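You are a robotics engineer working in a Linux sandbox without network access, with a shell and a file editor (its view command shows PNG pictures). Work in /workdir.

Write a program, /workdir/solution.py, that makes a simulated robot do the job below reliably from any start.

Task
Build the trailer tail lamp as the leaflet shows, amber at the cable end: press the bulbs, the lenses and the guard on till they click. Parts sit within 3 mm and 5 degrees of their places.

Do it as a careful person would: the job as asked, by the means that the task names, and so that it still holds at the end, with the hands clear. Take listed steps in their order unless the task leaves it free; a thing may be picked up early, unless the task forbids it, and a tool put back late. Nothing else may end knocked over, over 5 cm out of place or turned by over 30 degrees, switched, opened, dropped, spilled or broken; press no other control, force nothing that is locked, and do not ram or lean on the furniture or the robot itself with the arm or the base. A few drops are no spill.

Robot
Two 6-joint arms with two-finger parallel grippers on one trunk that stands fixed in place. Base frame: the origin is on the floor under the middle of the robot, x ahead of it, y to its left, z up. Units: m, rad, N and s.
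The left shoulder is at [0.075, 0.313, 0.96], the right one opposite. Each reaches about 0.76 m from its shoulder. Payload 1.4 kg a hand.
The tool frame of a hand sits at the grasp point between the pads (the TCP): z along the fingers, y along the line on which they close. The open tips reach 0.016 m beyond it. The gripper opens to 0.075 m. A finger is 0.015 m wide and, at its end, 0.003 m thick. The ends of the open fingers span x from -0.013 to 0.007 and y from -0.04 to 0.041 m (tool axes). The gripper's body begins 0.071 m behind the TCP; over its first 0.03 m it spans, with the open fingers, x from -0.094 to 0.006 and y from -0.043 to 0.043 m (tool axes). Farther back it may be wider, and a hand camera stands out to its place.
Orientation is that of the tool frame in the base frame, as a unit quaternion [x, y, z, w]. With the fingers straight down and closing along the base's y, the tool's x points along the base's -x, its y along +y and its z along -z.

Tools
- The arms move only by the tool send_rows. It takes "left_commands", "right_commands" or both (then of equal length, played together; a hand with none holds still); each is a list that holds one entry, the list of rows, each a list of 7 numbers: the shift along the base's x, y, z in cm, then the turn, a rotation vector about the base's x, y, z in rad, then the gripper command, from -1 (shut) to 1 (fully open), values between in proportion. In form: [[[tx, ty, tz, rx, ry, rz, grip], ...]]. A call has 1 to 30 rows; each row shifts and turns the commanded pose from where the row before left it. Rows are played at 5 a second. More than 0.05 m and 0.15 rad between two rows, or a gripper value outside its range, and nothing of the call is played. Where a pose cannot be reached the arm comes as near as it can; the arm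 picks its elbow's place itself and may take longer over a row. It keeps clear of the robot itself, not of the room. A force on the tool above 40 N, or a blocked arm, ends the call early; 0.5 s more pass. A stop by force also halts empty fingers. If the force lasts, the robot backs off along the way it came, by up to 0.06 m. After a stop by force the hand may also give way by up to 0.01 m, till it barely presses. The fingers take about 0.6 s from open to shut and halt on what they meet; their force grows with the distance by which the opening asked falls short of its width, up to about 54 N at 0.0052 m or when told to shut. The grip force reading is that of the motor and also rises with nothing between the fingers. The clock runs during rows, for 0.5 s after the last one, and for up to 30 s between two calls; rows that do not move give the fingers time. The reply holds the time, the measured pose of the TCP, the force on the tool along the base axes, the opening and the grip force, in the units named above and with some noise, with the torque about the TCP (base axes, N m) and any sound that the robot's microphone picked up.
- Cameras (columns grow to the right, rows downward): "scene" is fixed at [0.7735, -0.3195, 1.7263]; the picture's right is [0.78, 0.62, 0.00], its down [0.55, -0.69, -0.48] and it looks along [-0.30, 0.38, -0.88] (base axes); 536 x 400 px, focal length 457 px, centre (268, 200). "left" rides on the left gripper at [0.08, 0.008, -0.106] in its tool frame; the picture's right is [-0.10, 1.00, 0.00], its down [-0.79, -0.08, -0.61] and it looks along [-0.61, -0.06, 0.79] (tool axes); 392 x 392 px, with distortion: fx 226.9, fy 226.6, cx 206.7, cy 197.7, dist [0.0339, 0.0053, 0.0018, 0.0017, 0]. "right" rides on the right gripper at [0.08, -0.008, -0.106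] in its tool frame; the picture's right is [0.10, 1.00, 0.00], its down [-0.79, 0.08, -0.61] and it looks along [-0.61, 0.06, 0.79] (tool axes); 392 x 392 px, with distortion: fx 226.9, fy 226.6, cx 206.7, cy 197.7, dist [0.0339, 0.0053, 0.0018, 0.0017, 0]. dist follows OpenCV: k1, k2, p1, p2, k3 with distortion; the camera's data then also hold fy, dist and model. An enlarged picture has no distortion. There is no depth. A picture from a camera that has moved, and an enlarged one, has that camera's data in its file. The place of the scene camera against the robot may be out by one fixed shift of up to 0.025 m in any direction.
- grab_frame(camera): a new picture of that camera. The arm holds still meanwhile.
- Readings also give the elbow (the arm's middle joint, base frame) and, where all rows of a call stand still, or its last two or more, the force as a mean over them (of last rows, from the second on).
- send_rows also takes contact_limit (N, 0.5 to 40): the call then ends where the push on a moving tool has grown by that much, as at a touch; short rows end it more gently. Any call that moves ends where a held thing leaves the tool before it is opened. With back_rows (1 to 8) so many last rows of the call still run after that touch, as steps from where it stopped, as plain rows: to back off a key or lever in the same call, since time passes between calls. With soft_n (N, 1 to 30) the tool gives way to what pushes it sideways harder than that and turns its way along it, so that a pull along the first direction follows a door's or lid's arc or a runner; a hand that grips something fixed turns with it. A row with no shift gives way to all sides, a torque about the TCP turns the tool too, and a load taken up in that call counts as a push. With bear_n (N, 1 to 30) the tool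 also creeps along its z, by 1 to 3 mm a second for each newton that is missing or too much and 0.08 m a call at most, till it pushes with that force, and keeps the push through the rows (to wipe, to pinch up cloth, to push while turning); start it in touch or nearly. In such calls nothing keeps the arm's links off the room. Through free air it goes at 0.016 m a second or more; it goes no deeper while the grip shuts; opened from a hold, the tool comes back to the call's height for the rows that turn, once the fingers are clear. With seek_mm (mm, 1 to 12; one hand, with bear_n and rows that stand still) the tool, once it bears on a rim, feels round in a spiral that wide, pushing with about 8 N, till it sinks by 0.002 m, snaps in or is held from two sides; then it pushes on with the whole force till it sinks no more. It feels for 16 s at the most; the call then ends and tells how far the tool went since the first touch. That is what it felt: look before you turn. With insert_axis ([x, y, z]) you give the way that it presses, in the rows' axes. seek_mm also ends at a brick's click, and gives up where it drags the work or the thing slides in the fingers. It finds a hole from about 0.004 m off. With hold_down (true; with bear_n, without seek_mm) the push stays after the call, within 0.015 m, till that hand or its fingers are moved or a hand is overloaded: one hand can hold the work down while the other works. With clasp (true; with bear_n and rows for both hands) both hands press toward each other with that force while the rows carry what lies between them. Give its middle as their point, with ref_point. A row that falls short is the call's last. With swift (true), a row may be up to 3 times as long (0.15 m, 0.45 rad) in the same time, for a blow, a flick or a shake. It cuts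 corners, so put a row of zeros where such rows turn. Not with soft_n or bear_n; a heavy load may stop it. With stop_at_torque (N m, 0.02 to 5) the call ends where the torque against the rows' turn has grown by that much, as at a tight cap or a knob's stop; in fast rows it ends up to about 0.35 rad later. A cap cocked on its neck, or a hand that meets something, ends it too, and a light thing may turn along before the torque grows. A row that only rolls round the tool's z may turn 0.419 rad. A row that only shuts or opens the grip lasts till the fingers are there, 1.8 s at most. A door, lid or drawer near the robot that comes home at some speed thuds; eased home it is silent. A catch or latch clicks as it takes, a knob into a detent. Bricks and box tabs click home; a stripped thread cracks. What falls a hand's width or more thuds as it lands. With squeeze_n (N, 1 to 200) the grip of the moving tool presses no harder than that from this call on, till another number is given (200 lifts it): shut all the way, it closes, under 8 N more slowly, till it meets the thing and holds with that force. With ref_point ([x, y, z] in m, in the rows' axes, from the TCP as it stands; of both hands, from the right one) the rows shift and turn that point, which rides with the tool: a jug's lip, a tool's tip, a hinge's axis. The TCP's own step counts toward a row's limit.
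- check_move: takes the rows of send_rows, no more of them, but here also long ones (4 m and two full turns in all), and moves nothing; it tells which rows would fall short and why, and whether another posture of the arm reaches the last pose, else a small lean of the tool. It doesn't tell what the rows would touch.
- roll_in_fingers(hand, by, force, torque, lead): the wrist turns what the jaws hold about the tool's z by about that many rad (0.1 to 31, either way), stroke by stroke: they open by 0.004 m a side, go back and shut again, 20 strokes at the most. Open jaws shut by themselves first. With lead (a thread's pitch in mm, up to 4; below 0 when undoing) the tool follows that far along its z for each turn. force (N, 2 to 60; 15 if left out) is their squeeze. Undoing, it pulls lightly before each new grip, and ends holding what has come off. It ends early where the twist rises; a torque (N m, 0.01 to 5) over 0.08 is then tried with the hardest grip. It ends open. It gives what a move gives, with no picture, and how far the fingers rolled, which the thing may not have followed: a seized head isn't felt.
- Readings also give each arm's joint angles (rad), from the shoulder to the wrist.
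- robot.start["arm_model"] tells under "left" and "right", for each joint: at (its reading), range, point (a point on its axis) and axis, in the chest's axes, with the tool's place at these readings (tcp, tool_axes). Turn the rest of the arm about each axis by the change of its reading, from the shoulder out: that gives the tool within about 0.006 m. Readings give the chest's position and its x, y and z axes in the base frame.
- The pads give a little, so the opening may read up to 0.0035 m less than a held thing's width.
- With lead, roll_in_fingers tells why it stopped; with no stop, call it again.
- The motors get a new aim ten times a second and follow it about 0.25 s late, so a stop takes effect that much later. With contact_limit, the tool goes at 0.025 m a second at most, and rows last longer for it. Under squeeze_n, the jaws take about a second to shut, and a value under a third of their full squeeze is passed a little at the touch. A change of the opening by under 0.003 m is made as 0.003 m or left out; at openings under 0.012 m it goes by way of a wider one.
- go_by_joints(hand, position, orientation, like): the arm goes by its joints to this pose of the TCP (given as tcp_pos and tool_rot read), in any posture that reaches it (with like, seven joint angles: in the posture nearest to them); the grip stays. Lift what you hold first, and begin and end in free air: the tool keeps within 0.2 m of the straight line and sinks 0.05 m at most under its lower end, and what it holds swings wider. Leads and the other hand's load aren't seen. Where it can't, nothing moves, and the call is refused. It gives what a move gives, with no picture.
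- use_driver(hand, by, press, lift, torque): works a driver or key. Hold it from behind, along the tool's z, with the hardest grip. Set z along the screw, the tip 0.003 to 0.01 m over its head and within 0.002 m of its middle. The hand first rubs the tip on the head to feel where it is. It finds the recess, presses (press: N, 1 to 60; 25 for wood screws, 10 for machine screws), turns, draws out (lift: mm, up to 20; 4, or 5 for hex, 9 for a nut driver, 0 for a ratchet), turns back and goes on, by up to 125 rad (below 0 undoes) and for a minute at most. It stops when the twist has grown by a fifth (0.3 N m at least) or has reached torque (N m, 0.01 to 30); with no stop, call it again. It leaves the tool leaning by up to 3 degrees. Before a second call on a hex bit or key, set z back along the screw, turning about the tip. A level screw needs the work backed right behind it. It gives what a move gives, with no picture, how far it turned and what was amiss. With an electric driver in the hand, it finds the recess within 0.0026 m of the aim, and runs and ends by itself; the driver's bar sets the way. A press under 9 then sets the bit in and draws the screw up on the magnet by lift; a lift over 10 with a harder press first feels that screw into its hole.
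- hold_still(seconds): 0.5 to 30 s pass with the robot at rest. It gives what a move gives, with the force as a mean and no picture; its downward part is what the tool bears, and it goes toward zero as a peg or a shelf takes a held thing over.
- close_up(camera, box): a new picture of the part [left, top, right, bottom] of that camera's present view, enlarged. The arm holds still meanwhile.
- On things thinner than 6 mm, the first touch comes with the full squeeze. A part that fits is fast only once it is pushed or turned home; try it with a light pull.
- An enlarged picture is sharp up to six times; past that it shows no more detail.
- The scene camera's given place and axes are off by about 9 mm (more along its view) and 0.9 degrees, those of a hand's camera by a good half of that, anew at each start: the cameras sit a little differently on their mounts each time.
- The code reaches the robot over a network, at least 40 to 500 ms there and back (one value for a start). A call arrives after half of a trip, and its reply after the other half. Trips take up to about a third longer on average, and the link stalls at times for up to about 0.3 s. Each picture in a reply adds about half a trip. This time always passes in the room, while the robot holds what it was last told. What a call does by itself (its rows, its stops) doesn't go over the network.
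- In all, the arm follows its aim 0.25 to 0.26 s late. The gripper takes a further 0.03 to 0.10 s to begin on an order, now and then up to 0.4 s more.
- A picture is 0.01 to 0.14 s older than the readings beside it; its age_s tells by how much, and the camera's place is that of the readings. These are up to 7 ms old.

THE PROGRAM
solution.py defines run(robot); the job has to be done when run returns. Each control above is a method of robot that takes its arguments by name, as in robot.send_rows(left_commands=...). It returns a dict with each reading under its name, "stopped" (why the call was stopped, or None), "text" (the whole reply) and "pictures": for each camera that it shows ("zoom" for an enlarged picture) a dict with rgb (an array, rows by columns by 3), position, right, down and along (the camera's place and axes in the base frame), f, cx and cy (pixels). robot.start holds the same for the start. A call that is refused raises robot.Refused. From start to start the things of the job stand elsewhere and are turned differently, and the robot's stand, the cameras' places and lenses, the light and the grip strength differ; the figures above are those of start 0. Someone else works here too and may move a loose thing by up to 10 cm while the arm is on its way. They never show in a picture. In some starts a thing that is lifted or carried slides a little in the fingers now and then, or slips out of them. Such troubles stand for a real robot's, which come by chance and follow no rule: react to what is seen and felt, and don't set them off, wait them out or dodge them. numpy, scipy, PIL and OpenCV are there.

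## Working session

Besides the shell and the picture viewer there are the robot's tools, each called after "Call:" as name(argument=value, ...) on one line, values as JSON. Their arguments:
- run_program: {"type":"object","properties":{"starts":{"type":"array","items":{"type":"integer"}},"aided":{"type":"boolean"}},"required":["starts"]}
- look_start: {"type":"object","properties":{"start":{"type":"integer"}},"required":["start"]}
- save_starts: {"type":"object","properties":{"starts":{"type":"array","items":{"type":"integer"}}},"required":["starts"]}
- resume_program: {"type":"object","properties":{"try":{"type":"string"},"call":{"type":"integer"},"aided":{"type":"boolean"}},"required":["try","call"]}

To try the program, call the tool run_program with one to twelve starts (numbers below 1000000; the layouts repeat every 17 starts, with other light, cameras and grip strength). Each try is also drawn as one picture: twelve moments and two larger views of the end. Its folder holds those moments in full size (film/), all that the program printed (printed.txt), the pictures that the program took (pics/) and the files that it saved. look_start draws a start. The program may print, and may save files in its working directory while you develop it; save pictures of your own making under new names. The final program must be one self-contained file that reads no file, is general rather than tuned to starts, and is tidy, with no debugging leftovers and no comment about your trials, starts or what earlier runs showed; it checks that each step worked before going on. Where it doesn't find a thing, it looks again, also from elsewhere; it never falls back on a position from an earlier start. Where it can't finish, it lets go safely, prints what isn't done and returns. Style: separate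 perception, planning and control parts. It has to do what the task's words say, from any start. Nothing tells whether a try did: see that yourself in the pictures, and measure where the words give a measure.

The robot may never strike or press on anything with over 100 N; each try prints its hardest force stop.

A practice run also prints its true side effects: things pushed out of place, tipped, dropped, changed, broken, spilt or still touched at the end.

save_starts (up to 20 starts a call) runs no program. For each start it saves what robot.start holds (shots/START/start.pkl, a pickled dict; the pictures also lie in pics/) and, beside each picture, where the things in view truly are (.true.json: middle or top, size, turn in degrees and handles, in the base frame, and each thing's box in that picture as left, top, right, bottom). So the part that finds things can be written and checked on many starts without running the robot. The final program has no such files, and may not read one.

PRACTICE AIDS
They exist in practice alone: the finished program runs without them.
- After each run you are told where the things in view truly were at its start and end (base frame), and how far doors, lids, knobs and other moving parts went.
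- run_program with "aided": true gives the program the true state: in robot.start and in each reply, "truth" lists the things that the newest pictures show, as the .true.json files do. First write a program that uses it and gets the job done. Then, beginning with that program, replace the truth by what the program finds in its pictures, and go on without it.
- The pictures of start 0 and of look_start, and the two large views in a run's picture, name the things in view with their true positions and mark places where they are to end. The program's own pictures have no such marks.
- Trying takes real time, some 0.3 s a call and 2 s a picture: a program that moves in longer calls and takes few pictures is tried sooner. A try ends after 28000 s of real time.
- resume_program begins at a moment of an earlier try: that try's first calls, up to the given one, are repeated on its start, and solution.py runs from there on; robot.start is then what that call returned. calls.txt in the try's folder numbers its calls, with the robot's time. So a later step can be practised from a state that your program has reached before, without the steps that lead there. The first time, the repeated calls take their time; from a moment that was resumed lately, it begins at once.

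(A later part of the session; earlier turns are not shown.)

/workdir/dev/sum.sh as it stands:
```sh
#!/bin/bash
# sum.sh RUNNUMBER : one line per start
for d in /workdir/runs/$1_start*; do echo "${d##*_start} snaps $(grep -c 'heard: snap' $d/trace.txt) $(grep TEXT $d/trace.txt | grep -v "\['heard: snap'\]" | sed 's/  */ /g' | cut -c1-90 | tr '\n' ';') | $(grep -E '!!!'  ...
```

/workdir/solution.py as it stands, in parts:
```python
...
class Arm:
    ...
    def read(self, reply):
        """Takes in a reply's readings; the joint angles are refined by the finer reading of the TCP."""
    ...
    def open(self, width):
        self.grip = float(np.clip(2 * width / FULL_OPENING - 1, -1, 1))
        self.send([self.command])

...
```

Call:
run_program(starts=[139,140,141,142,143,144,145,146,147,148])

```text
start 139: the program ran to its end; ended at 1441 s after 660 calls; force stops 0; side effects: none; picture: runs/064_start139/film.png
truly, at the start (base frame, m): tail lamp housing middle [0.437, -0.334, 0.757], turned -89.0 degrees; reflector middle [0.422, -0.063, 0.751], turned 160.0 degrees; reflector middle [0.636, -0.255, 0.751], turned 92.0 degrees; reflector middle [0.638, -0.048, 0.751], turned -80.0 degrees; reflector middle [0.59, -0.138, 0.751], turned 6.0 degrees; amber bulb middle [0.275, -0.327, 0.75], turned -18.0 degrees; amber lens middle [0.306, -0.578, 0.763], turned -20.0 degrees; clear bulb middle [0.3, -0.134, 0.75], turned 143.0 degrees; red lens middle [0.619, -0.704, 0.763], turned 175.0 degrees; clear bulb middle [0.345, -0.517, 0.75], turned -44.0 degrees; red lens middle [0.466, -0.602, 0.763], turned -74.0 degrees; clear bulb middle [0.261, -0.264, 0.75], turned 89.0 degrees; white lens middle [0.606, -0.597, 0.763], turned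 7.0 degrees; stone guard middle [0.54, -0.386, 0.771], turned -88.0 degrees
truly, at the end (base frame, m): tail lamp housing middle [0.437, -0.334, 0.757], turned -89.0 degrees; reflector middle [0.438, -0.456, 0.769], turned 20.0 degrees; reflector middle [0.436, -0.32, 0.769], turned -104.0 degrees; amber bulb middle [0.436, -0.252, 0.778], turned 103.0 degrees; amber lens middle [0.436, -0.252, 0.785], turned -62.0 degrees; red lens middle [0.438, -0.388, 0.785], turned -108.0 degrees; clear bulb middle [0.438, -0.388, 0.778], turned -5.0 degrees; red lens middle [0.437, -0.32, 0.785], turned 127.0 degrees; clear bulb middle [0.439, -0.456, 0.778], turned 172.0 degrees; white lens middle [0.439, -0.456, 0.785], turned 81.0 degrees; stone guard middle [0.437, -0.354, 0.789], turned -89.0 degrees
Setback: the bulb did not go into its seat
The lamp is built.

start 140: the program ran to its end; ended at 1683 s after 708 calls; force stops 0; side effects: none; picture: runs/064_start140/film.png
truly, at the start (base frame, m): tail lamp housing middle [0.384, -0.282, 0.757], turned -84.0 degrees; reflector middle [0.501, 0.16, 0.751], turned -48.0 degrees; reflector middle [0.374, -0.057, 0.751], turned 100.0 degrees; reflector middle [0.473, 0.04, 0.751], turned -111.0 degrees; reflector middle [0.556, 0.077, 0.751], turned 80.0 degrees; amber bulb middle [0.205, -0.314, 0.75], turned 155.0 degrees; amber lens middle [0.318, -0.56, 0.763], turned 180.0 degrees; clear bulb middle [0.237, -0.07, 0.75], turned 108.0 degrees; red lens middle [0.486, -0.565, 0.763], turned 94.0 degrees; clear bulb middle [0.238, -0.43, 0.75], turned -65.0 degrees; red lens middle [0.524, -0.399, 0.763], turned -71.0 degrees; clear bulb middle [0.206, -0.263, 0.75], turned 114.0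 degrees; white lens middle [0.621, -0.473, 0.763], turned 154.0 degrees; stone guard middle [0.516, -0.194, 0.771], turned -80.0 degrees; end cover middle [0.385, 0.655, 0.755], turned -90.0 degrees
truly, at the end (base frame, m): tail lamp housing middle [0.384, -0.283, 0.757], turned -84.0 degrees; reflector middle [0.397, -0.403, 0.769], turned -148.0 degrees; amber bulb middle [0.376, -0.201, 0.778], turned 140.0 degrees; amber lens middle [0.376, -0.201, 0.785], turned 32.0 degrees; red lens middle [0.39, -0.336, 0.785], turned 63.0 degrees; clear bulb middle [0.39, -0.336, 0.778], turned 113.0 degrees; red lens middle [0.383, -0.269, 0.785], turned -38.0 degrees; clear bulb middle [0.397, -0.404, 0.778], turned 88.0 degrees; white lens middle [0.397, -0.404, 0.785], turned 105.0 degrees; stone guard middle [0.387, -0.302, 0.789], turned -84.0 degrees
Setback: the right arm was stopped: stopped in row 5 (right hand): the held thing left the tool; the commanded pose is now the measured one
Setback: the bulb is not where it was
Setback: the lens is not where it was
The lamp is built.

start 141: the program ran to its end; ended at 1368 s after 661 calls; force stops 0; side effects: none; picture: runs/064_start141/film.png
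truly, at the start (base frame, m): tail lamp housing middle [0.43, -0.26, 0.757], turned -90.0 degrees; reflector middle [0.455, 0.118, 0.751], turned 71.0 degrees; reflector middle [0.475, -0.011, 0.751], turned 131.0 degrees; reflector middle [0.573, 0.06, 0.751], turned 157.0 degrees; reflector middle [0.305, -0.074, 0.751], turned 159.0 degrees; amber bulb middle [0.363, -0.326, 0.751], turned -26.0 degrees; amber lens middle [0.369, -0.629, 0.763], turned 131.0 degrees; clear bulb middle [0.365, -0.188, 0.75], turned -16.0 degrees; red lens middle [0.507, -0.501, 0.763], turned -47.0 degrees; clear bulb middle [0.317, -0.458, 0.75], turned -63.0 degrees; red lens middle [0.404, -0.514, 0.763], turned -94.0 degrees; clear bulb middle [0.261, -0.242, 0.75], turned -143.0 degrees; white lens middle [0.628, -0.526, 0.763], turned 118.0 degrees; stone guard middle [0.577, -0.206, 0.771], turned -112.0 degrees
truly, at the end (base frame, m): tail lamp housing middle [0.43, -0.26, 0.757], turned -90.0 degrees; reflector middle [0.43, -0.314, 0.769], turned -69.0 degrees; reflector middle [0.43, -0.245, 0.769], turned -30.0 degrees; reflector middle [0.43, -0.382, 0.769], turned 39.0 degrees; reflector middle [0.43, -0.178, 0.769], turned -9.0 degrees; amber bulb middle [0.43, -0.178, 0.778], turned 116.0 degrees; amber lens middle [0.43, -0.178, 0.785], turned 172.0 degrees; clear bulb middle [0.43, -0.382, 0.778], turned 105.0 degrees; red lens middle [0.43, -0.314, 0.785], turned 143.0 degrees; clear bulb middle [0.43, -0.314, 0.778], turned 107.0 degrees; red lens middle [0.43, -0.246, 0.785], turned -92.0 degrees; clear bulb middle [0.43, -0.246, 0.778], turned 106.0 degrees; white lens middle [0.43, -0.382, 0.785], turned 75.0 degrees; stone guard middle [0.43, -0.28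, 0.789], turned -90.0 degrees
The lamp is built.

start 142: the program ran to its end; ended at 1633 s after 694 calls; force stops 0; side effects: none; picture: runs/064_start142/film.png
truly, at the start (base frame, m): tail lamp housing middle [0.453, -0.281, 0.757], turned -90.0 degrees; reflector middle [0.542, 0.063, 0.751], turned 173.0 degrees; reflector middle [0.379, 0.114, 0.751], turned -119.0 degrees; reflector middle [0.461, 0.085, 0.751], turned 173.0 degrees; reflector middle [0.292, -0.023, 0.751], turned 10.0 degrees; amber bulb middle [0.315, -0.308, 0.765], turned -90.0 degrees; amber lens middle [0.346, -0.608, 0.763], turned 41.0 degrees; clear bulb middle [0.351, -0.243, 0.75], turned -152.0 degrees; red lens middle [0.573, -0.681, 0.763], turned -171.0 degrees; clear bulb middle [0.312, -0.46, 0.75], turned 174.0 degrees; red lens middle [0.462, -0.624, 0.763], turned 35.0 degrees; clear bulb middle [0.315, -0.252, 0.765], turned -90.0 degrees; white lens middle [0.593, -0.513, 0.763], turned 131.0 degrees; stone guard middle [0.581, -0.282, 0.771], turned 105.0 degrees
truly, at the end (base frame, m): tail lamp housing middle [0.454, -0.28, 0.757], turned -90.0 degrees; reflector middle [0.452, -0.403, 0.769], turned 35.0 degrees; amber bulb middle [0.454, -0.198, 0.778], turned -132.0 degrees; amber lens middle [0.454, -0.198, 0.785], turned 91.0 degrees; clear bulb middle [0.453, -0.402, 0.778], turned 56.0 degrees; red lens middle [0.453, -0.334, 0.785], turned 175.0 degrees; clear bulb middle [0.453, -0.334, 0.778], turned 105.0 degrees; red lens middle [0.454, -0.266, 0.785], turned 84.0 degrees; clear bulb middle [0.454, -0.266, 0.778], turned 91.0 degrees; white lens middle [0.453, -0.402, 0.785], turned 60.0 degrees; stone guard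 middle [0.454, -0.3, 0.789], turned 90.0 degrees
Setback: the fingers missed the reflector
Setback: the fingers missed the reflector
Setback: the bulb did not go into its seat
The lamp is built.

start 143: the program ran to its end; ended at 1211 s after 621 calls; force stops 0; side effects: none; picture: runs/064_start143/film.png
truly, at the start (base frame, m): tail lamp housing middle [0.38, -0.26, 0.757], turned -90.0 degrees; reflector middle [0.186, -0.331, 0.751], turned -128.0 degrees; reflector middle [0.483, 0.003, 0.751], turned -17.0 degrees; reflector middle [0.636, -0.028, 0.751], turned 146.0 degrees; reflector middle [0.577, -0.101, 0.751], turned -172.0 degrees; amber bulb middle [0.265, -0.308, 0.765], turned -90.0 degrees; amber lens middle [0.281, -0.541, 0.763], turned 122.0 degrees; clear bulb middle [0.3, -0.207, 0.751], turned -115.0 degrees; red lens middle [0.587, -0.636, 0.763], turned -96.0 degrees; clear bulb middle [0.299, -0.412, 0.75], turned -149.0 degrees; red lens middle [0.494, -0.607, 0.763], turned -26.0 degrees; clear bulb middle [0.265, -0.252, 0.765], turned -90.0 degrees; white lens middle [0.598, -0.522, 0.763], turned -128.0 degrees; stone guard middle [0.52, -0.316, 0.771], turned 80.0 degrees
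truly, at the end (base frame, m): tail lamp housing middle [0.38, -0.26, 0.757], turned -90.0 degrees; reflector middle [0.381, -0.382, 0.769], turned 141.0 degrees; reflector middle [0.381, -0.246, 0.769], turned 130.0 degrees; amber bulb middle [0.38, -0.178, 0.778], turned -78.0 degrees; amber lens middle [0.38, -0.178, 0.785], turned 106.0 degrees; clear bulb middle [0.38, -0.382, 0.778], turned 18.0 degrees; red lens middle [0.38, -0.314, 0.785], turned -127.0 degrees; clear bulb middle [0.38, -0.314, 0.778], turned 79.0 degrees; red lens middle [0.38, -0.246, 0.785], turned -32.0 degrees; clear bulb middle [0.38, -0.246, 0.778], turned 117.0 degrees; white lens middle [0.38, -0.382, 0.785], turned 173.0 degrees; stone guard middle [0.38, -0.28, 0.789], turned 90.0 degrees
The lamp is built.

start 144: the program ran to its end; ended at 1668 s after 662 calls; force stops 0; side effects: none; picture: runs/064_start144/film.png
truly, at the start (base frame, m): tail lamp housing middle [0.38, 0.24, 0.757], turned -90.0 degrees; reflector middle [0.191, 0.29, 0.751], turned -20.0 degrees; reflector middle [0.459, 0.506, 0.751], turned -19.0 degrees; reflector middle [0.572, 0.391, 0.751], turned 17.0 degrees; reflector middle [0.446, 0.595, 0.751], turned 39.0 degrees; amber bulb middle [0.265, 0.192, 0.765], turned -90.0 degrees; amber lens middle [0.437, -0.143, 0.763], turned -120.0 degrees; clear bulb middle [0.304, 0.311, 0.75], turned -66.0 degrees; red lens middle [0.633, -0.183, 0.763], turned -4.0 degrees; clear bulb middle [0.314, 0.115, 0.75], turned -8.0 degrees; red lens middle [0.483, 0.053, 0.763], turned -71.0 degrees; clear bulb middle [0.265, 0.248, 0.765], turned -90.0 degrees; white lens middle [0.602, -0.088, 0.763], turned -26.0 degrees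; stone guard middle [0.493, 0.269, 0.771], turned 90.0 degrees
truly, at the end (base frame, m): tail lamp housing middle [0.38, 0.24, 0.757], turned -90.0 degrees; reflector middle [0.381, 0.117, 0.769], turned -148.0 degrees; amber lens middle [0.38, 0.322, 0.785], turned 6.0 degrees; red lens middle [0.38, 0.186, 0.785], turned 54.0 degrees; clear bulb middle [0.38, 0.118, 0.778], turned -81.0 degrees; red lens middle [0.38, 0.254, 0.785], turned -24.0 degrees; white lens middle [0.38, 0.118, 0.785], turned 34.0 degrees; stone guard middle [0.38, 0.22, 0.789], turned 90.0 degrees
The lamp is built.

start 145: the program ran to its end; ended at 1425 s after 666 calls; force stops 0; side effects: none; picture: runs/064_start145/film.png
truly, at the start (base frame, m): tail lamp housing middle [0.446, 0.087, 0.757], turned -94.0 degrees; reflector middle [0.32, 0.251, 0.751], turned -35.0 degrees; reflector middle [0.602, 0.324, 0.751], turned -48.0 degrees; reflector middle [0.461, 0.396, 0.751], turned -17.0 degrees; reflector middle [0.525, 0.321, 0.751], turned -82.0 degrees; amber bulb middle [0.262, 0.012, 0.75], turned -110.0 degrees; amber lens middle [0.428, -0.269, 0.763], turned 174.0 degrees; clear bulb middle [0.246, 0.159, 0.75], turned -169.0 degrees; red lens middle [0.574, -0.367, 0.763], turned -102.0 degrees; clear bulb middle [0.33, -0.13, 0.75], turned -126.0 degrees; red lens middle [0.454, -0.182, 0.763], turned -7.0 degrees; clear bulb middle [0.257, -0.046, 0.75], turned -132.0 degrees; white lens middle [0.608, -0.118, 0.763], turned -36.0 degrees; stone guard middle [0.567, 0.097, 0.771], turned -82.0 degrees
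truly, at the end (base frame, m): tail lamp housing middle [0.447, 0.087, 0.757], turned -94.0 degrees; reflector middle [0.438, -0.035, 0.769], turned -125.0 degrees; amber lens middle [0.453, 0.169, 0.785], turned -155.0 degrees; red lens middle [0.448, 0.101, 0.785], turned -13.0 degrees; red lens middle [0.443, 0.033, 0.785], turned -62.0 degrees; clear bulb middle [0.438, -0.035, 0.778], turned -149.0 degrees; white lens middle [0.438, -0.035, 0.785], turned -4.0 degrees; stone guard middle [0.445, 0.067, 0.789], turned -94.0 degrees
Setback: the bulb did not go into its seat
Setback: the lens did not go into its seat
The lamp is built.

start 146: the program ran to its end; ended at 1339 s after 665 calls; force stops 0; side effects: none; picture: runs/064_start146/film.png
truly, at the start (base frame, m): tail lamp housing middle [0.392, -0.243, 0.757], turned -89.0 degrees; reflector middle [0.588, -0.296, 0.751], turned -100.0 degrees; reflector middle [0.275, -0.115, 0.751], turned 42.0 degrees; reflector middle [0.44, -0.011, 0.751], turned -6.0 degrees; reflector middle [0.564, 0.035, 0.751], turned 139.0 degrees; amber bulb middle [0.305, -0.302, 0.75], turned -30.0 degrees; amber lens middle [0.379, -0.607, 0.763], turned -67.0 degrees; clear bulb middle [0.308, -0.19, 0.75], turned 135.0 degrees; red lens middle [0.386, -0.712, 0.763], turned 126.0 degrees; clear bulb middle [0.325, -0.462, 0.75], turned 135.0 degrees; red lens middle [0.476, -0.528, 0.763], turned -82.0 degrees; clear bulb middle [0.265, -0.252, 0.765], turned -90.0 degrees; white lens middle [0.652, -0.476, 0.763], turned -110.0 degrees; stone guard middle [0.501, -0.286, 0.771], turned -87.0 degrees
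truly, at the end (base frame, m): tail lamp housing middle [0.392, -0.243, 0.757], turned -89.0 degrees; reflector middle [0.393, -0.298, 0.769], turned 179.0 degrees; reflector middle [0.39, -0.162, 0.769], turned -118.0 degrees; reflector middle [0.391, -0.229, 0.769], turned -63.0 degrees; reflector middle [0.395, -0.365, 0.769], turned 19.0 degrees; amber bulb middle [0.39, -0.161, 0.778], turned -176.0 degrees; amber lens middle [0.39, -0.161, 0.785], turned 160.0 degrees; clear bulb middle [0.395, -0.365, 0.778], turned -152.0 degrees; red lens middle [0.394, -0.297, 0.785], turned -20.0 degrees; clear bulb middle [0.394, -0.297, 0.778], turned 112.0 degrees; red lens middle [0.392, -0.229, 0.785], turned 109.0 degrees; clear bulb middle [0.392, -0.229, 0.778], turned -110.0 degrees; white lens middle [0.395, -0.365, 0.785], turned -63.0 degrees; stone guard middle [0.393, -0.263, 0.789], turned -89.0 degrees
Setback: the reflector is not where it was
Setback: the bulb did not go into its seat
The lamp is built.

start 147: the program ran to its end; ended at 1377 s after 659 calls; force stops 0; side effects: none; picture: runs/064_start147/film.png
truly, at the start (base frame, m): tail lamp housing middle [0.39, -0.287, 0.757], turned -85.0 degrees; reflector middle [0.345, -0.055, 0.751], turned -58.0 degrees; reflector middle [0.524, 0.103, 0.751], turned -148.0 degrees; reflector middle [0.342, 0.046, 0.751], turned 156.0 degrees; reflector middle [0.548, -0.095, 0.751], turned 17.0 degrees; amber bulb middle [0.223, -0.331, 0.751], turned 63.0 degrees; amber lens middle [0.316, -0.671, 0.763], turned -102.0 degrees; clear bulb middle [0.265, -0.196, 0.765], turned -90.0 degrees; red lens middle [0.471, -0.646, 0.763], turned 110.0 degrees; clear bulb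 middle [0.268, -0.466, 0.75], turned 154.0 degrees; red lens middle [0.256, -0.585, 0.763], turned 28.0 degrees; clear bulb middle [0.209, -0.275, 0.75], turned -130.0 degrees; white lens middle [0.425, -0.558, 0.763], turned 9.0 degrees; stone guard middle [0.546, -0.32, 0.771], turned -103.0 degrees
truly, at the end (base frame, m): tail lamp housing middle [0.391, -0.287, 0.757], turned -85.0 degrees; reflector middle [0.389, -0.273, 0.769], turned 140.0 degrees; reflector middle [0.402, -0.409, 0.769], turned 99.0 degrees; amber bulb middle [0.383, -0.206, 0.778], turned 137.0 degrees; amber lens middle [0.383, -0.206, 0.785], turned 140.0 degrees; clear bulb middle [0.39, -0.273, 0.778], turned 89.0 degrees; red lens middle [0.396, -0.341, 0.785], turned 134.0 degrees; clear bulb middle [0.402, -0.409, 0.778], turned 147.0 degrees; red lens middle [0.39, -0.273, 0.785], turned 87.0 degrees; clear bulb middle [0.396, -0.341, 0.778], turned 145.0 degrees; white lens middle [0.402, -0.409, 0.785], turned 55.0 degrees; stone guard middle [0.393, -0.307, 0.789], turned -85.0 degrees
The lamp is built.

start 148: the program ran to its end; ended at 1722 s after 693 calls; force stops 0; side effects: none; picture: runs/064_start148/film.png
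truly, at the start (base frame, m): tail lamp housing middle [0.389, 0.088, 0.757], turned -49.0 degrees; reflector middle [0.276, 0.498, 0.751], turned -124.0 degrees; reflector middle [0.411, 0.342, 0.751], turned -2.0 degrees; reflector middle [0.614, 0.158, 0.751], turned -133.0 degrees; reflector middle [0.343, 0.397, 0.751], turned -5.0 degrees; amber bulb middle [0.334, -0.03, 0.765], turned -45.0 degrees; amber lens middle [0.648, -0.291, 0.763], turned 78.0 degrees; red lens middle [0.774, -0.198, 0.763], turned -46.0 degrees; clear bulb middle [0.432, -0.119, 0.75], turned -73.0 degrees; red lens middle [0.513, -0.156, 0.763], turned -11.0 degrees; clear bulb middle [0.258, 0.091, 0.75], turned 33.0 degrees; white lens middle [0.571, -0.07, 0.763], turned 42.0 degrees; stone guard middle [0.489, 0.143, 0.771], turned -42.0 degrees; leaflet middle [0.61, 0.381, 0.873], turned -45.0 degrees; carb cleaner can middle [0.219, 0.87, 0.838], turned -36.0 degrees
truly, at the end (base frame, m): tail lamp housing middle [0.39, 0.087, 0.757], turned -49.0 degrees; reflector middle [0.471, -0.005, 0.769], turned 150.0 degrees; amber lens middle [0.336, 0.149, 0.785], turned 158.0 degrees; clear bulb middle [0.47, -0.004, 0.778], turned 146.0 degrees; red lens middle [0.425, 0.047, 0.785], turned 32.0 degrees; red lens middle [0.381, 0.098, 0.785], turned 138.0 degrees; white lens middle [0.47, -0.004, 0.785], turned 66.0 degrees; stone guard middle [0.403, 0.072, 0.789], turned -48.0 degrees; end cover middle [-0.262, 0.735, 0.755], turned -45.0 degrees; carb cleaner can middle [0.219, 0.87, 0.838], turned -36.0 degrees
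Setback: the guard has been moved
Setback: the fingers missed the lens
The lamp is built.
```

```bash
cd /workdir && cat build.sh && ./build.sh final && wc -l solution.py && tail -40 solution.py && grep -n -i -E "open\(|pickle|np\.load|np\.save|imwrite|imread|truth|trace|debug|TODO" solution.py; python -c "import ast,sys; ast.parse(open('/workdir/solution.py').read()); print('ok')"; head -40 solution.py
```

```text
#!/bin/bash
# build.sh [final | RUN CALL [PARTS]]
cd /workdir; cat src/p*.py > solution.py; [ "$1" = final ] || cat dev/trace.py >> solution.py
[ -n "$2" ] && printf '_CK = "%s"; _PARTS = %s\n' "$(cat runs/$1/ck/$2)" ${3:-99} >> solution.py
python3 -c "import solution" && wc -l solution.py
2735 solution.py
2735 solution.py
            self.scout.park(arm)


# ======================================================================================================
# The job
# ======================================================================================================

# The leaflet's steps, each with its parts' colours and places from the cable end on.
STEPS = [(REFLECTOR, [("", x) for x in Housing.WELLS]),
         (BULB, list(zip(("amber", "clear", "clear", "clear"), Housing.WELLS))),
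         (LENS, list(zip(("amber", "red", "red", "clear"), Housing.WELLS))),
         (GUARD, [("", 0.0)])]


def persist(step, tries=3):
    """Takes a step till it meets no setback; tells whether it came to that."""
    for _ in range(tries):
        try:
            step()
            return True
        except Setback as setback:
            print("Setback:", setback)
    return False


def run(robot):
    scout = Scout(robot)
    fitter = Fitter(scout)
    to_do = [(shape, colour, x) for shape, parts in STEPS for colour, x in parts]
    if persist(scout.survey):
        for side in sorted(SIDES, key=lambda each: flat_distance(ARM_FOOT[each], scout.bench.housing.middle)):
            persist(lambda: scout.calibrate(scout.arms[side]), tries=2)
        persist(lambda: scout.hunt([shape for shape, _ in STOCK]))
        while to_do and fitter.fit(*to_do[0]):
            to_do.pop(0)
    persist(fitter.finish)
    if to_do:
        print("Not done:", ", ".join(f"{colour} {shape.name}".strip() for shape, colour, _ in to_do))
    else:
        print("The lamp is built.")
2079:    def open(self, width):
2439:            arm.open(FULL_OPENING / 2)
2494:            arm.open(move.hold.opening)
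2556:                arm.open(held.opening)
2588:        arm.open(arm.load.hold.opening if arm.miss(tcp, FINGERTIPS)[1] > -0.0025 else arm.width + 0.005)
ok
"""Builds the trailer tail lamp: reflectors, bulbs, lenses and the stone guard.

The file has five parts: geometry, kinematics, perception, planning and control, followed by the job.
Poses are 4 x 4 matrices. The world frame is the base frame, pinned to the bench by the lamp housing.
"""
import functools
import itertools
from collections import Counter
from dataclasses import dataclass, replace

import cv2
import numpy as np
from scipy import ndimage
from scipy.optimize import least_squares
from scipy.spatial import ConvexHull
from scipy.spatial.transform import Rotation


# ======================================================================================================
# Geometry. Most functions also take stacks of angles and poses.
# ======================================================================================================

UP = np.array([0.0, 0.0, 1.0])
BENCH_Z = 0.74


def rot_about(axis, angle):
    m = np.zeros((*np.shape(angle), 3, 3))
    i, j = (axis + 1) % 3, (axis + 2) % 3
    m[..., axis, axis] = 1
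    m[..., i, i] = m[..., j, j] = np.cos(angle)
    m[..., j, i], m[..., i, j] = np.sin(angle), -np.sin(angle)
    return m


rot_x, rot_y, rot_z = (functools.partial(rot_about, axis) for axis in range(3))


def rot_exp(vector):
    return cv2.Rodrigues(np.array(vector, float))[0]
```

```bash
cd /workdir/dev && export OMP_NUM_THREADS=1 && ./sum.sh 064 2>&1 | cut -c1-200 | head -80
```

```text
139 snaps 9  |  406 bulb did not go into its seat;
140 snaps 9  196 TEXT ['stopped in row 5 (right hand): the held thing left the tool; the commanded pos; |  196 right arm was stopped: stopped in r; 214 LOST bulb ; 214 bulb is not where it was; 482 LO
141 snaps 9  | 
142 snaps 9  |  171 fingers missed the reflector; 182 fingers missed the reflector; 420 bulb did not go into its seat; 501 LOST guard ;
143 snaps 9  | 
144 snaps 9  | 
145 snaps 9  |  219 LOST guard ; 286 bulb did not go into its seat; 485 lens did not go into its seat;
146 snaps 9  |  109 LOST reflector ; 109 reflector is not where it was; 407 bulb did not go into its seat;
147 snaps 9  | 
148 snaps 9  |  83 LOST guard ; 83 guard has been moved; 435 fingers missed the lens;
```

Call:
run_program(starts=[149,150,151,152,153,154,155,156,157,158])

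```text
start 149: the program ran to its end; ended at 1545 s after 781 calls; force stops 0; side effects: none; picture: runs/065_start149/film.png
truly, at the start (base frame, m): tail lamp housing middle [0.502, -0.166, 0.757], turned -92.0 degrees; reflector middle [0.687, 0.081, 0.751], turned 10.0 degrees; reflector middle [0.508, 0.214, 0.751], turned -64.0 degrees; reflector middle [0.52, 0.074, 0.751], turned -139.0 degrees; reflector middle [0.608, 0.164, 0.751], turned 148.0 degrees; amber bulb middle [0.325, -0.207, 0.75], turned -107.0 degrees; amber lens middle [0.394, -0.53, 0.763], turned 136.0 degrees; clear bulb middle [0.402, -0.035, 0.75], turned 100.0 degrees; red lens middle [0.506, -0.557, 0.763], turned -176.0 degrees; clear bulb middle [0.414, -0.338, 0.75], turned 91.0 degrees; red lens middle [0.493, -0.42, 0.763], turned 110.0 degrees; clear bulb middle [0.365, -0.152, 0.765], turned -90.0 degrees; white lens middle [0.693, -0.443, 0.763], turned 26.0 degrees; stone guard middle [0.624, -0.118, 0.771], turned -95.0 degrees
truly, at the end (base frame, m): tail lamp housing middle [0.503, -0.165, 0.757], turned -92.0 degrees; reflector middle [0.499, -0.286, 0.769], turned -81.0 degrees; reflector middle [0.504, -0.152, 0.769], turned 132.0 degrees; reflector middle [0.502, -0.218, 0.769], turned 163.0 degrees; amber lens middle [0.506, -0.083, 0.785], turned -140.0 degrees; red lens middle [0.502, -0.219, 0.785], turned 178.0 degrees; clear bulb middle [0.502, -0.219, 0.778], turned -165.0 degrees; red lens middle [0.504, -0.151, 0.785], turned 142.0 degrees; white lens middle [0.499, -0.287, 0.785], turned 78.0 degrees; stone guard middle [0.503, -0.185, 0.789], turned -92.0 degrees
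Setback: the guard has been moved
Setback: the bulb leans in its socket
The lamp is built.

start 150: the program ran to its end; ended at 2568 s after 1072 calls; force stops 0; side effects: none; picture: runs/065_start150/film.png
truly, at the start (base frame, m): tail lamp housing middle [0.458, 0.096, 0.757], turned -49.0 degrees; reflector middle [0.442, 0.446, 0.751], turned 116.0 degrees; reflector middle [0.31, 0.288, 0.751], turned 82.0 degrees; reflector middle [0.401, 0.355, 0.751], turned -97.0 degrees; reflector middle [0.234, 0.338, 0.751], turned -56.0 degrees; amber bulb middle [0.357, -0.072, 0.75], turned 122.0 degrees; amber lens middle [0.608, -0.167, 0.763], turned -44.0 degrees; clear bulb middle [0.215, 0.127, 0.75], turned -168.0 degrees; red lens middle [0.738, -0.175, 0.763], turned 172.0 degrees; clear bulb middle [0.445, -0.07, 0.765], turned -45.0 degrees; red lens middle [0.634, -0.082, 0.763], turned 50.0 degrees; clear bulb middle [0.284, -0.012, 0.751], turned -113.0 degrees; white lens middle [0.721, 0.03, 0.763], turned -33.0 degrees; stone guard middle [0.556, 0.181, 0.771], turned -44.0 degrees; leaflet middle [0.779, 0.224, 0.873], turned -54.0 degrees
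truly, at the end (base frame, m): tail lamp housing middle [0.458, 0.095, 0.757], turned -49.0 degrees; reflector middle [0.537, 0.004, 0.769], turned 160.0 degrees; amber lens middle [0.404, 0.157, 0.785], turned -94.0 degrees; clear bulb middle [0.538, 0.003, 0.778], turned 144.0 degrees; red lens middle [0.493, 0.055, 0.785], turned -93.0 degrees; red lens middle [0.449, 0.106, 0.785], turned 113.0 degrees; white lens middle [0.538, 0.003, 0.785], turned 0.0 degrees; stone guard middle [0.471, 0.08, 0.789], turned -49.0 degrees; solenoid plunger middle [-0.166, 0.887, 0.77], turned -45.0 degrees
Setback: the lens is not where it was
Setback: the lens is not where it was
Setback: the lens is not where it was
Setback: the lens is not where it was
Setback: no lens for this place can be taken
Setback: no lens for this place can be taken
Setback: the lens is not where it was
Setback: the lens is not where it was
Setback: the lens is not where it was
The lamp is built.

start 151: the program ran to its end; ended at 2081 s after 783 calls; force stops 0; side effects: none; picture: runs/065_start151/film.png
truly, at the start (base frame, m): tail lamp housing middle [0.409, 0.071, 0.757], turned 144.0 degrees; reflector middle [0.418, 0.296, 0.751], turned 87.0 degrees; reflector middle [0.211, 0.278, 0.751], turned -11.0 degrees; reflector middle [0.3, 0.337, 0.751], turned -78.0 degrees; amber bulb middle [0.353, -0.144, 0.75], turned -101.0 degrees; amber lens middle [0.644, -0.146, 0.763], turned 127.0 degrees; clear bulb middle [0.184, 0.066, 0.75], turned 146.0 degrees; red lens middle [0.691, -0.25, 0.763], turned -166.0 degrees; clear bulb middle [0.562, -0.12, 0.75], turned 170.0 degrees; red lens middle [0.529, -0.192, 0.763], turned 150.0 degrees; clear bulb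 middle [0.256, -0.052, 0.75], turned -113.0 degrees; white lens middle [0.712, -0.096, 0.763], turned -55.0 degrees; stone guard middle [0.537, 0.117, 0.771], turned -48.0 degrees; leaflet middle [0.694, 0.199, 0.873], turned -41.0 degrees
truly, at the end (base frame, m): tail lamp housing middle [0.41, 0.071, 0.757], turned 144.0 degrees; reflector middle [0.312, 0.143, 0.769], turned -128.0 degrees; amber lens middle [0.476, 0.023, 0.785], turned -176.0 degrees; clear bulb middle [0.311, 0.144, 0.778], turned -133.0 degrees; red lens middle [0.366, 0.103, 0.785], turned 159.0 degrees; red lens middle [0.421, 0.063, 0.785], turned 73.0 degrees; white lens middle [0.311, 0.144, 0.785], turned 37.0 degrees; stone guard middle [0.394, 0.083, 0.789], turned 144.0 degrees; end cover middle [-0.226, 0.7, 0.755], turned -45.0 degrees; carb cleaner can middle [0.255, 0.834, 0.838], turned -36.0 degrees
Setback: the bulb did not go into its seat
Setback: the bulb is not where it was
The lamp is built.

start 152: the program ran to its end; ended at 1768 s after 702 calls; force stops 0; side effects: none; picture: runs/065_start152/film.png
truly, at the start (base frame, m): tail lamp housing middle [0.386, 0.069, 0.757], turned -48.0 degrees; reflector middle [0.196, 0.088, 0.751], turned -40.0 degrees; reflector middle [0.49, 0.25, 0.751], turned -157.0 degrees; reflector middle [0.208, 0.351, 0.751], turned -148.0 degrees; reflector middle [0.269, 0.288, 0.751], turned -35.0 degrees; amber bulb middle [0.302, -0.078, 0.75], turned -117.0 degrees; amber lens middle [0.635, -0.248, 0.763], turned -119.0 degrees; clear bulb middle [0.246, 0.016, 0.75], turned 117.0 degrees; red lens middle [0.738, -0.206, 0.763], turned -2.0 degrees; clear bulb middle [0.497, -0.143, 0.75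], turned -138.0 degrees; red lens middle [0.593, -0.086, 0.763], turned 85.0 degrees; clear bulb middle [0.273, -0.038, 0.75], turned -95.0 degrees; white lens middle [0.693, -0.036, 0.763], turned 77.0 degrees; stone guard middle [0.489, 0.117, 0.771], turned -50.0 degrees; leaflet middle [0.655, 0.314, 0.873], turned -40.0 degrees
truly, at the end (base frame, m): tail lamp housing middle [0.386, 0.069, 0.757], turned -48.0 degrees; reflector middle [0.469, -0.021, 0.769], turned 31.0 degrees; amber lens middle [0.331, 0.13, 0.785], turned 15.0 degrees; clear bulb middle [0.468, -0.021, 0.778], turned -176.0 degrees; red lens middle [0.422, 0.029, 0.785], turned 105.0 degrees; red lens middle [0.377, 0.08, 0.785], turned 174.0 degrees; white lens middle [0.468, -0.021, 0.785], turned 136.0 degrees; stone guard middle [0.4, 0.054, 0.789], turned -48.0 degrees; carb cleaner can middle [0.254, 0.834, 0.838], turned -36.0 degrees; solenoid plunger middle [-0.202, 0.852, 0.77], turned -45.0 degrees
Setback: the fingers missed the lens
The lamp is built.

start 153: the program ran to its end; ended at 1553 s after 711 calls; force stops 0; side effects: none; picture: runs/065_start153/film.png
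truly, at the start (base frame, m): tail lamp housing middle [0.447, 0.146, 0.757], turned -47.0 degrees; reflector middle [0.525, 0.489, 0.751], turned -58.0 degrees; reflector middle [0.284, 0.591, 0.751], turned 8.0 degrees; reflector middle [0.408, 0.361, 0.751], turned 56.0 degrees; reflector middle [0.35, 0.416, 0.751], turned 67.0 degrees; amber bulb middle [0.365, 0.027, 0.75], turned 163.0 degrees; amber lens middle [0.645, -0.171, 0.763], turned -83.0 degrees; clear bulb middle [0.271, 0.19, 0.75], turned -65.0 degrees; red lens middle [0.739, -0.074, 0.763], turned 46.0 degrees; clear bulb middle [0.389, -0.02, 0.75], turned -113.0 degrees; red lens middle [0.65, -0.053, 0.763], turned -137.0 degrees; clear bulb middle [0.303, 0.08, 0.75], turned 131.0 degrees; white lens middle [0.682, 0.059, 0.763], turned -64.0 degrees; stone guard middle [0.542, 0.213, 0.771], turned 143.0 degrees; leaflet middle [0.747, 0.329, 0.873], turned -31.0 degrees
truly, at the end (base frame, m): tail lamp housing middle [0.447, 0.146, 0.757], turned -47.0 degrees; reflector middle [0.53, 0.057, 0.769], turned -69.0 degrees; amber lens middle [0.391, 0.205, 0.785], turned -75.0 degrees; clear bulb middle [0.531, 0.057, 0.778], turned 149.0 degrees; red lens middle [0.484, 0.107, 0.785], turned 115.0 degrees; red lens middle [0.438, 0.156, 0.785], turned -53.0 degrees; white lens middle [0.531, 0.057, 0.785], turned -13.0 degrees; stone guard middle [0.461, 0.131, 0.789], turned 134.0 degrees; end cover middle [-0.191, 0.806, 0.755], turned -45.0 degrees
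Setback: the right arm does not reach that far
The lamp is built.

start 154: the program ran to its end; ended at 1452 s after 725 calls; force stops 0; side effects: none; picture: runs/065_start154/film.png
truly, at the start (base frame, m): tail lamp housing middle [0.38, -0.26, 0.757], turned -90.0 degrees; reflector middle [0.611, -0.034, 0.751], turned -84.0 degrees; reflector middle [0.495, 0.183, 0.751], turned 17.0 degrees; reflector middle [0.385, 0.023, 0.751], turned -139.0 degrees; reflector middle [0.546, 0.043, 0.751], turned -126.0 degrees; amber bulb middle [0.221, -0.308, 0.75], turned 55.0 degrees; amber lens middle [0.269, -0.526, 0.763], turned 44.0 degrees; clear bulb middle [0.292, -0.164, 0.75], turned -170.0 degrees; red lens middle [0.394, -0.639, 0.763], turned 19.0 degrees; clear bulb middle [0.252, -0.443, 0.75], turned -70.0 degrees; red lens middle [0.405, -0.537, 0.763], turned 84.0 degrees; clear bulb middle [0.199, -0.215, 0.75], turned 89.0 degrees; white lens middle [0.533, -0.516, 0.763], turned -148.0 degrees; stone guard middle [0.501, -0.304, 0.771], turned 94.0 degrees
truly, at the end (base frame, m): tail lamp housing middle [0.38, -0.26, 0.757], turned -90.0 degrees; reflector middle [0.38, -0.314, 0.769], turned 159.0 degrees; reflector middle [0.379, -0.382, 0.769], turned -97.0 degrees; amber bulb middle [0.38, -0.178, 0.778], turned 135.0 degrees; amber lens middle [0.38, -0.178, 0.785], turned 71.0 degrees; clear bulb middle [0.38, -0.382, 0.778], turned -172.0 degrees; red lens middle [0.38, -0.314, 0.785], turned 72.0 degrees; clear bulb middle [0.38, -0.246, 0.778], turned 109.0 degrees; red lens middle [0.38, -0.246, 0.785], turned -42.0 degrees; white lens middle [0.38, -0.382, 0.785], turned -106.0 degrees; stone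 guard middle [0.38, -0.28, 0.789], turned 90.0 degrees
The lamp is built.

start 155: the program ran to its end; ended at 1615 s after 759 calls; force stops 1, the hardest at 40 N; side effects: none; picture: runs/065_start155/film.png
truly, at the start (base frame, m): tail lamp housing middle [0.462, 0.031, 0.757], turned -39.0 degrees; reflector middle [0.498, 0.252, 0.751], turned -170.0 degrees; reflector middle [0.27, 0.227, 0.751], turned 33.0 degrees; reflector middle [0.403, 0.344, 0.751], turned 153.0 degrees; amber bulb middle [0.346, -0.14, 0.75], turned -71.0 degrees; amber lens middle [0.665, -0.34, 0.763], turned 102.0 degrees; clear bulb middle [0.244, -0.031, 0.75], turned -76.0 degrees; red lens middle [0.792, -0.136, 0.763], turned 136.0 degrees; clear bulb middle [0.512, -0.184, 0.75], turned 163.0 degrees; red lens middle [0.639, -0.14, 0.763], turned -73.0 degrees; clear bulb middle [0.405, -0.033, 0.75], turned 37.0 degrees; white lens middle [0.701, 0.052, 0.763], turned -4.0 degrees; stone guard middle [0.545, 0.098, 0.771], turned -45.0 degrees
truly, at the end (base frame, m): tail lamp housing middle [0.463, 0.031, 0.757], turned -39.0 degrees; reflector middle [0.557, -0.047, 0.769], turned 69.0 degrees; amber lens middle [0.399, 0.083, 0.785], turned 107.0 degrees; red lens middle [0.505, -0.003, 0.785], turned -144.0 degrees; red lens middle [0.452, 0.04, 0.785], turned -118.0 degrees; clear bulb middle [0.557, -0.047, 0.778], turned 124.0 degrees; white lens middle [0.557, -0.047, 0.785], turned -12.0 degrees; stone guard middle [0.478, 0.018, 0.789], turned -39.0 degrees; solenoid plunger middle [-0.166, 0.817, 0.77], turned -45.0 degrees; carb cleaner can middle [0.29, 0.799, 0.838], turned -36.0 degrees; brake cleaner can middle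 [0.21, 0.896, 0.838], turned -50.0 degrees
Setback: the reflector is not where it was
Setback: the right arm was stopped: stopped in row 2 (right hand): the force on the tool passed its limit at 40 N (the readings are from after the stop); the commanded pose is now the measured one
The lamp is built.

start 156: the program ran to its end; ended at 1293 s after 659 calls; force stops 0; side effects: none; picture: runs/065_start156/film.png
truly, at the start (base frame, m): tail lamp housing middle [0.437, -0.334, 0.757], turned -89.0 degrees; reflector middle [0.422, -0.063, 0.751], turned 160.0 degrees; reflector middle [0.636, -0.255, 0.751], turned 92.0 degrees; reflector middle [0.638, -0.048, 0.751], turned -80.0 degrees; reflector middle [0.59, -0.138, 0.751], turned 6.0 degrees; amber bulb middle [0.275, -0.327, 0.75], turned -18.0 degrees; amber lens middle [0.306, -0.578, 0.763], turned -20.0 degrees; clear bulb middle [0.3, -0.134, 0.75], turned 143.0 degrees; red lens middle [0.619, -0.704, 0.763], turned 175.0 degrees; clear bulb middle [0.345, -0.517, 0.75], turned -44.0 degrees; red lens middle [0.466, -0.602, 0.763], turned -74.0 degrees; clear bulb middle [0.261, -0.264, 0.75], turned 89.0 degrees; white lens middle [0.606, -0.597, 0.763], turned 7.0 degrees; stone guard middle [0.54, -0.386, 0.771], turned -88.0 degrees
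truly, at the end (base frame, m): tail lamp housing middle [0.437, -0.334, 0.757], turned -89.0 degrees; reflector middle [0.438, -0.456, 0.769], turned 15.0 degrees; reflector middle [0.436, -0.32, 0.769], turned -107.0 degrees; amber bulb middle [0.435, -0.252, 0.778], turned 69.0 degrees; amber lens middle [0.435, -0.252, 0.785], turned -37.0 degrees; red lens middle [0.438, -0.388, 0.785], turned -105.0 degrees; clear bulb middle [0.438, -0.388, 0.778], turned 14.0 degrees; red lens middle [0.437, -0.32, 0.785], turned 124.0 degrees; clear bulb middle [0.439, -0.456, 0.778], turned 137.0 degrees; white lens middle [0.439, -0.456, 0.785], turned -26.0 degrees; stone guard middle [0.437, -0.354, 0.789], turned -89.0 degrees
The lamp is built.

start 157: the program ran to its end; ended at 1577 s after 640 calls; force stops 0; side effects: none; picture: runs/065_start157/film.png
truly, at the start (base frame, m): tail lamp housing middle [0.384, -0.283, 0.757], turned -84.0 degrees; reflector middle [0.501, 0.16, 0.751], turned -48.0 degrees; reflector middle [0.374, -0.057, 0.751], turned 100.0 degrees; reflector middle [0.473, 0.039, 0.751], turned -111.0 degrees; reflector middle [0.556, 0.077, 0.751], turned 80.0 degrees; amber bulb middle [0.205, -0.314, 0.75], turned 155.0 degrees; amber lens middle [0.318, -0.561, 0.763], turned 180.0 degrees; clear bulb middle [0.237, -0.071, 0.75], turned 108.0 degrees; red lens middle [0.486, -0.566, 0.763], turned 94.0 degrees; clear bulb middle [0.238, -0.43, 0.75], turned -65.0 degrees; red lens middle [0.524, -0.399, 0.763], turned -71.0 degrees; clear bulb middle [0.206, -0.263, 0.75], turned 113.0 degrees; white lens middle [0.62, -0.473, 0.763], turned 154.0 degrees; stone guard middle [0.516, -0.195, 0.771], turned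 -80.0 degrees
truly, at the end (base frame, m): tail lamp housing middle [0.384, -0.282, 0.757], turned -84.0 degrees; reflector middle [0.396, -0.404, 0.769], turned -148.0 degrees; reflector middle [0.376, -0.201, 0.769], turned -26.0 degrees; amber lens middle [0.376, -0.201, 0.785], turned 87.0 degrees; red lens middle [0.39, -0.336, 0.785], turned 150.0 degrees; red lens middle [0.383, -0.268, 0.785], turned -40.0 degrees; white lens middle [0.397, -0.404, 0.785], turned 132.0 degrees; stone guard middle [0.386, -0.302, 0.789], turned -84.0 degrees
Setback: the reflector is not where it was
The lamp is built.

start 158: the program ran to its end; ended at 1435 s after 693 calls; force stops 0; side effects: none; picture: runs/065_start158/film.png
truly, at the start (base frame, m): tail lamp housing middle [0.43, -0.26, 0.757], turned -90.0 degrees; reflector middle [0.455, 0.118, 0.751], turned 71.0 degrees; reflector middle [0.475, -0.011, 0.751], turned 131.0 degrees; reflector middle [0.573, 0.06, 0.751], turned 157.0 degrees; reflector middle [0.305, -0.074, 0.751], turned 159.0 degrees; amber bulb middle [0.363, -0.326, 0.751], turned -26.0 degrees; amber lens middle [0.369, -0.629, 0.763], turned 131.0 degrees; clear bulb middle [0.365, -0.188, 0.75], turned -16.0 degrees; red lens middle [0.507, -0.501, 0.763], turned -47.0 degrees; clear bulb middle [0.317, -0.458, 0.75], turned -63.0 degrees; red lens middle [0.404, -0.514, 0.763], turned -94.0 degrees; clear bulb middle [0.261, -0.242, 0.75], turned -143.0 degrees; white lens middle [0.628, -0.526, 0.763], turned 118.0 degrees; stone guard middle [0.577, -0.206, 0.771], turned -112.0 degrees
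truly, at the end (base frame, m): tail lamp housing middle [0.43, -0.26, 0.757], turned -90.0 degrees; reflector middle [0.429, -0.314, 0.769], turned -63.0 degrees; reflector middle [0.429, -0.246, 0.769], turned -32.0 degrees; reflector middle [0.429, -0.381, 0.769], turned 29.0 degrees; reflector middle [0.429, -0.177, 0.769], turned -34.0 degrees; amber bulb middle [0.43, -0.178, 0.778], turned 78.0 degrees; amber lens middle [0.43, -0.178, 0.785], turned 173.0 degrees; clear bulb middle [0.43, -0.382, 0.778], turned 20.0 degrees; red lens middle [0.43, -0.314, 0.785], turned 144.0 degrees; clear bulb middle [0.43, -0.314, 0.778], turned 30.0 degrees; red lens middle [0.43, -0.246, 0.785], turned 168.0 degrees; clear bulb middle [0.43, -0.246, 0.778], turned 107.0 degrees; white lens middle [0.43, -0.382, 0.785], turned 71.0 degrees; stone guard middle [0.43, -0.28, 0.789], turned -90.0 degrees
The lamp is built.
```

View /workdir/runs/065_start150/film.png

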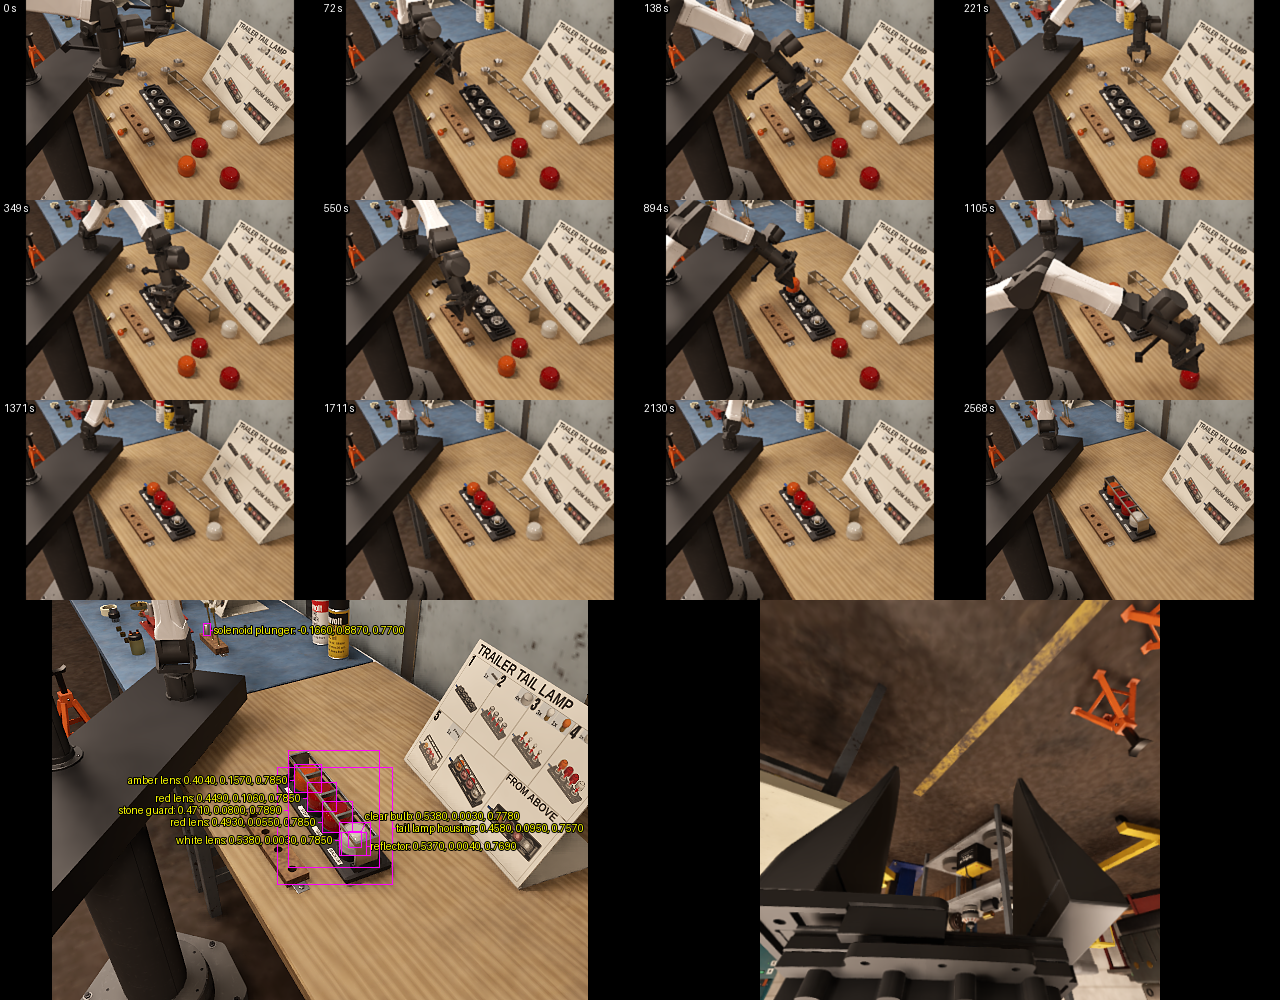

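```bash
cd /workdir; ls runs/065_start150 | head; head -5 runs/065_start150/calls.txt; for s in 149 150 151 152 153 154 155 156 157 158; do echo "== $s"; grep -i -c -E "click|snap" runs/065_start$s/calls.txt; grep -i -E "thud|left the tool|crack|shatter|break|limit at" runs/065_start$s/calls.txt | cut -c1-200 | head; done
```

```text
calls.txt
film
film.png
pics
printed.txt
solution.py
1 6.6 s send_rows
2 9.4 s send_rows
3 16.1 s send_rows
4 20.3 s send_rows
5 20.4 s close_up
== 149
0
== 150
0
== 151
0
== 152
0
== 153
0
== 154
0
== 155
0
== 156
0
== 157
0
== 158
0
```

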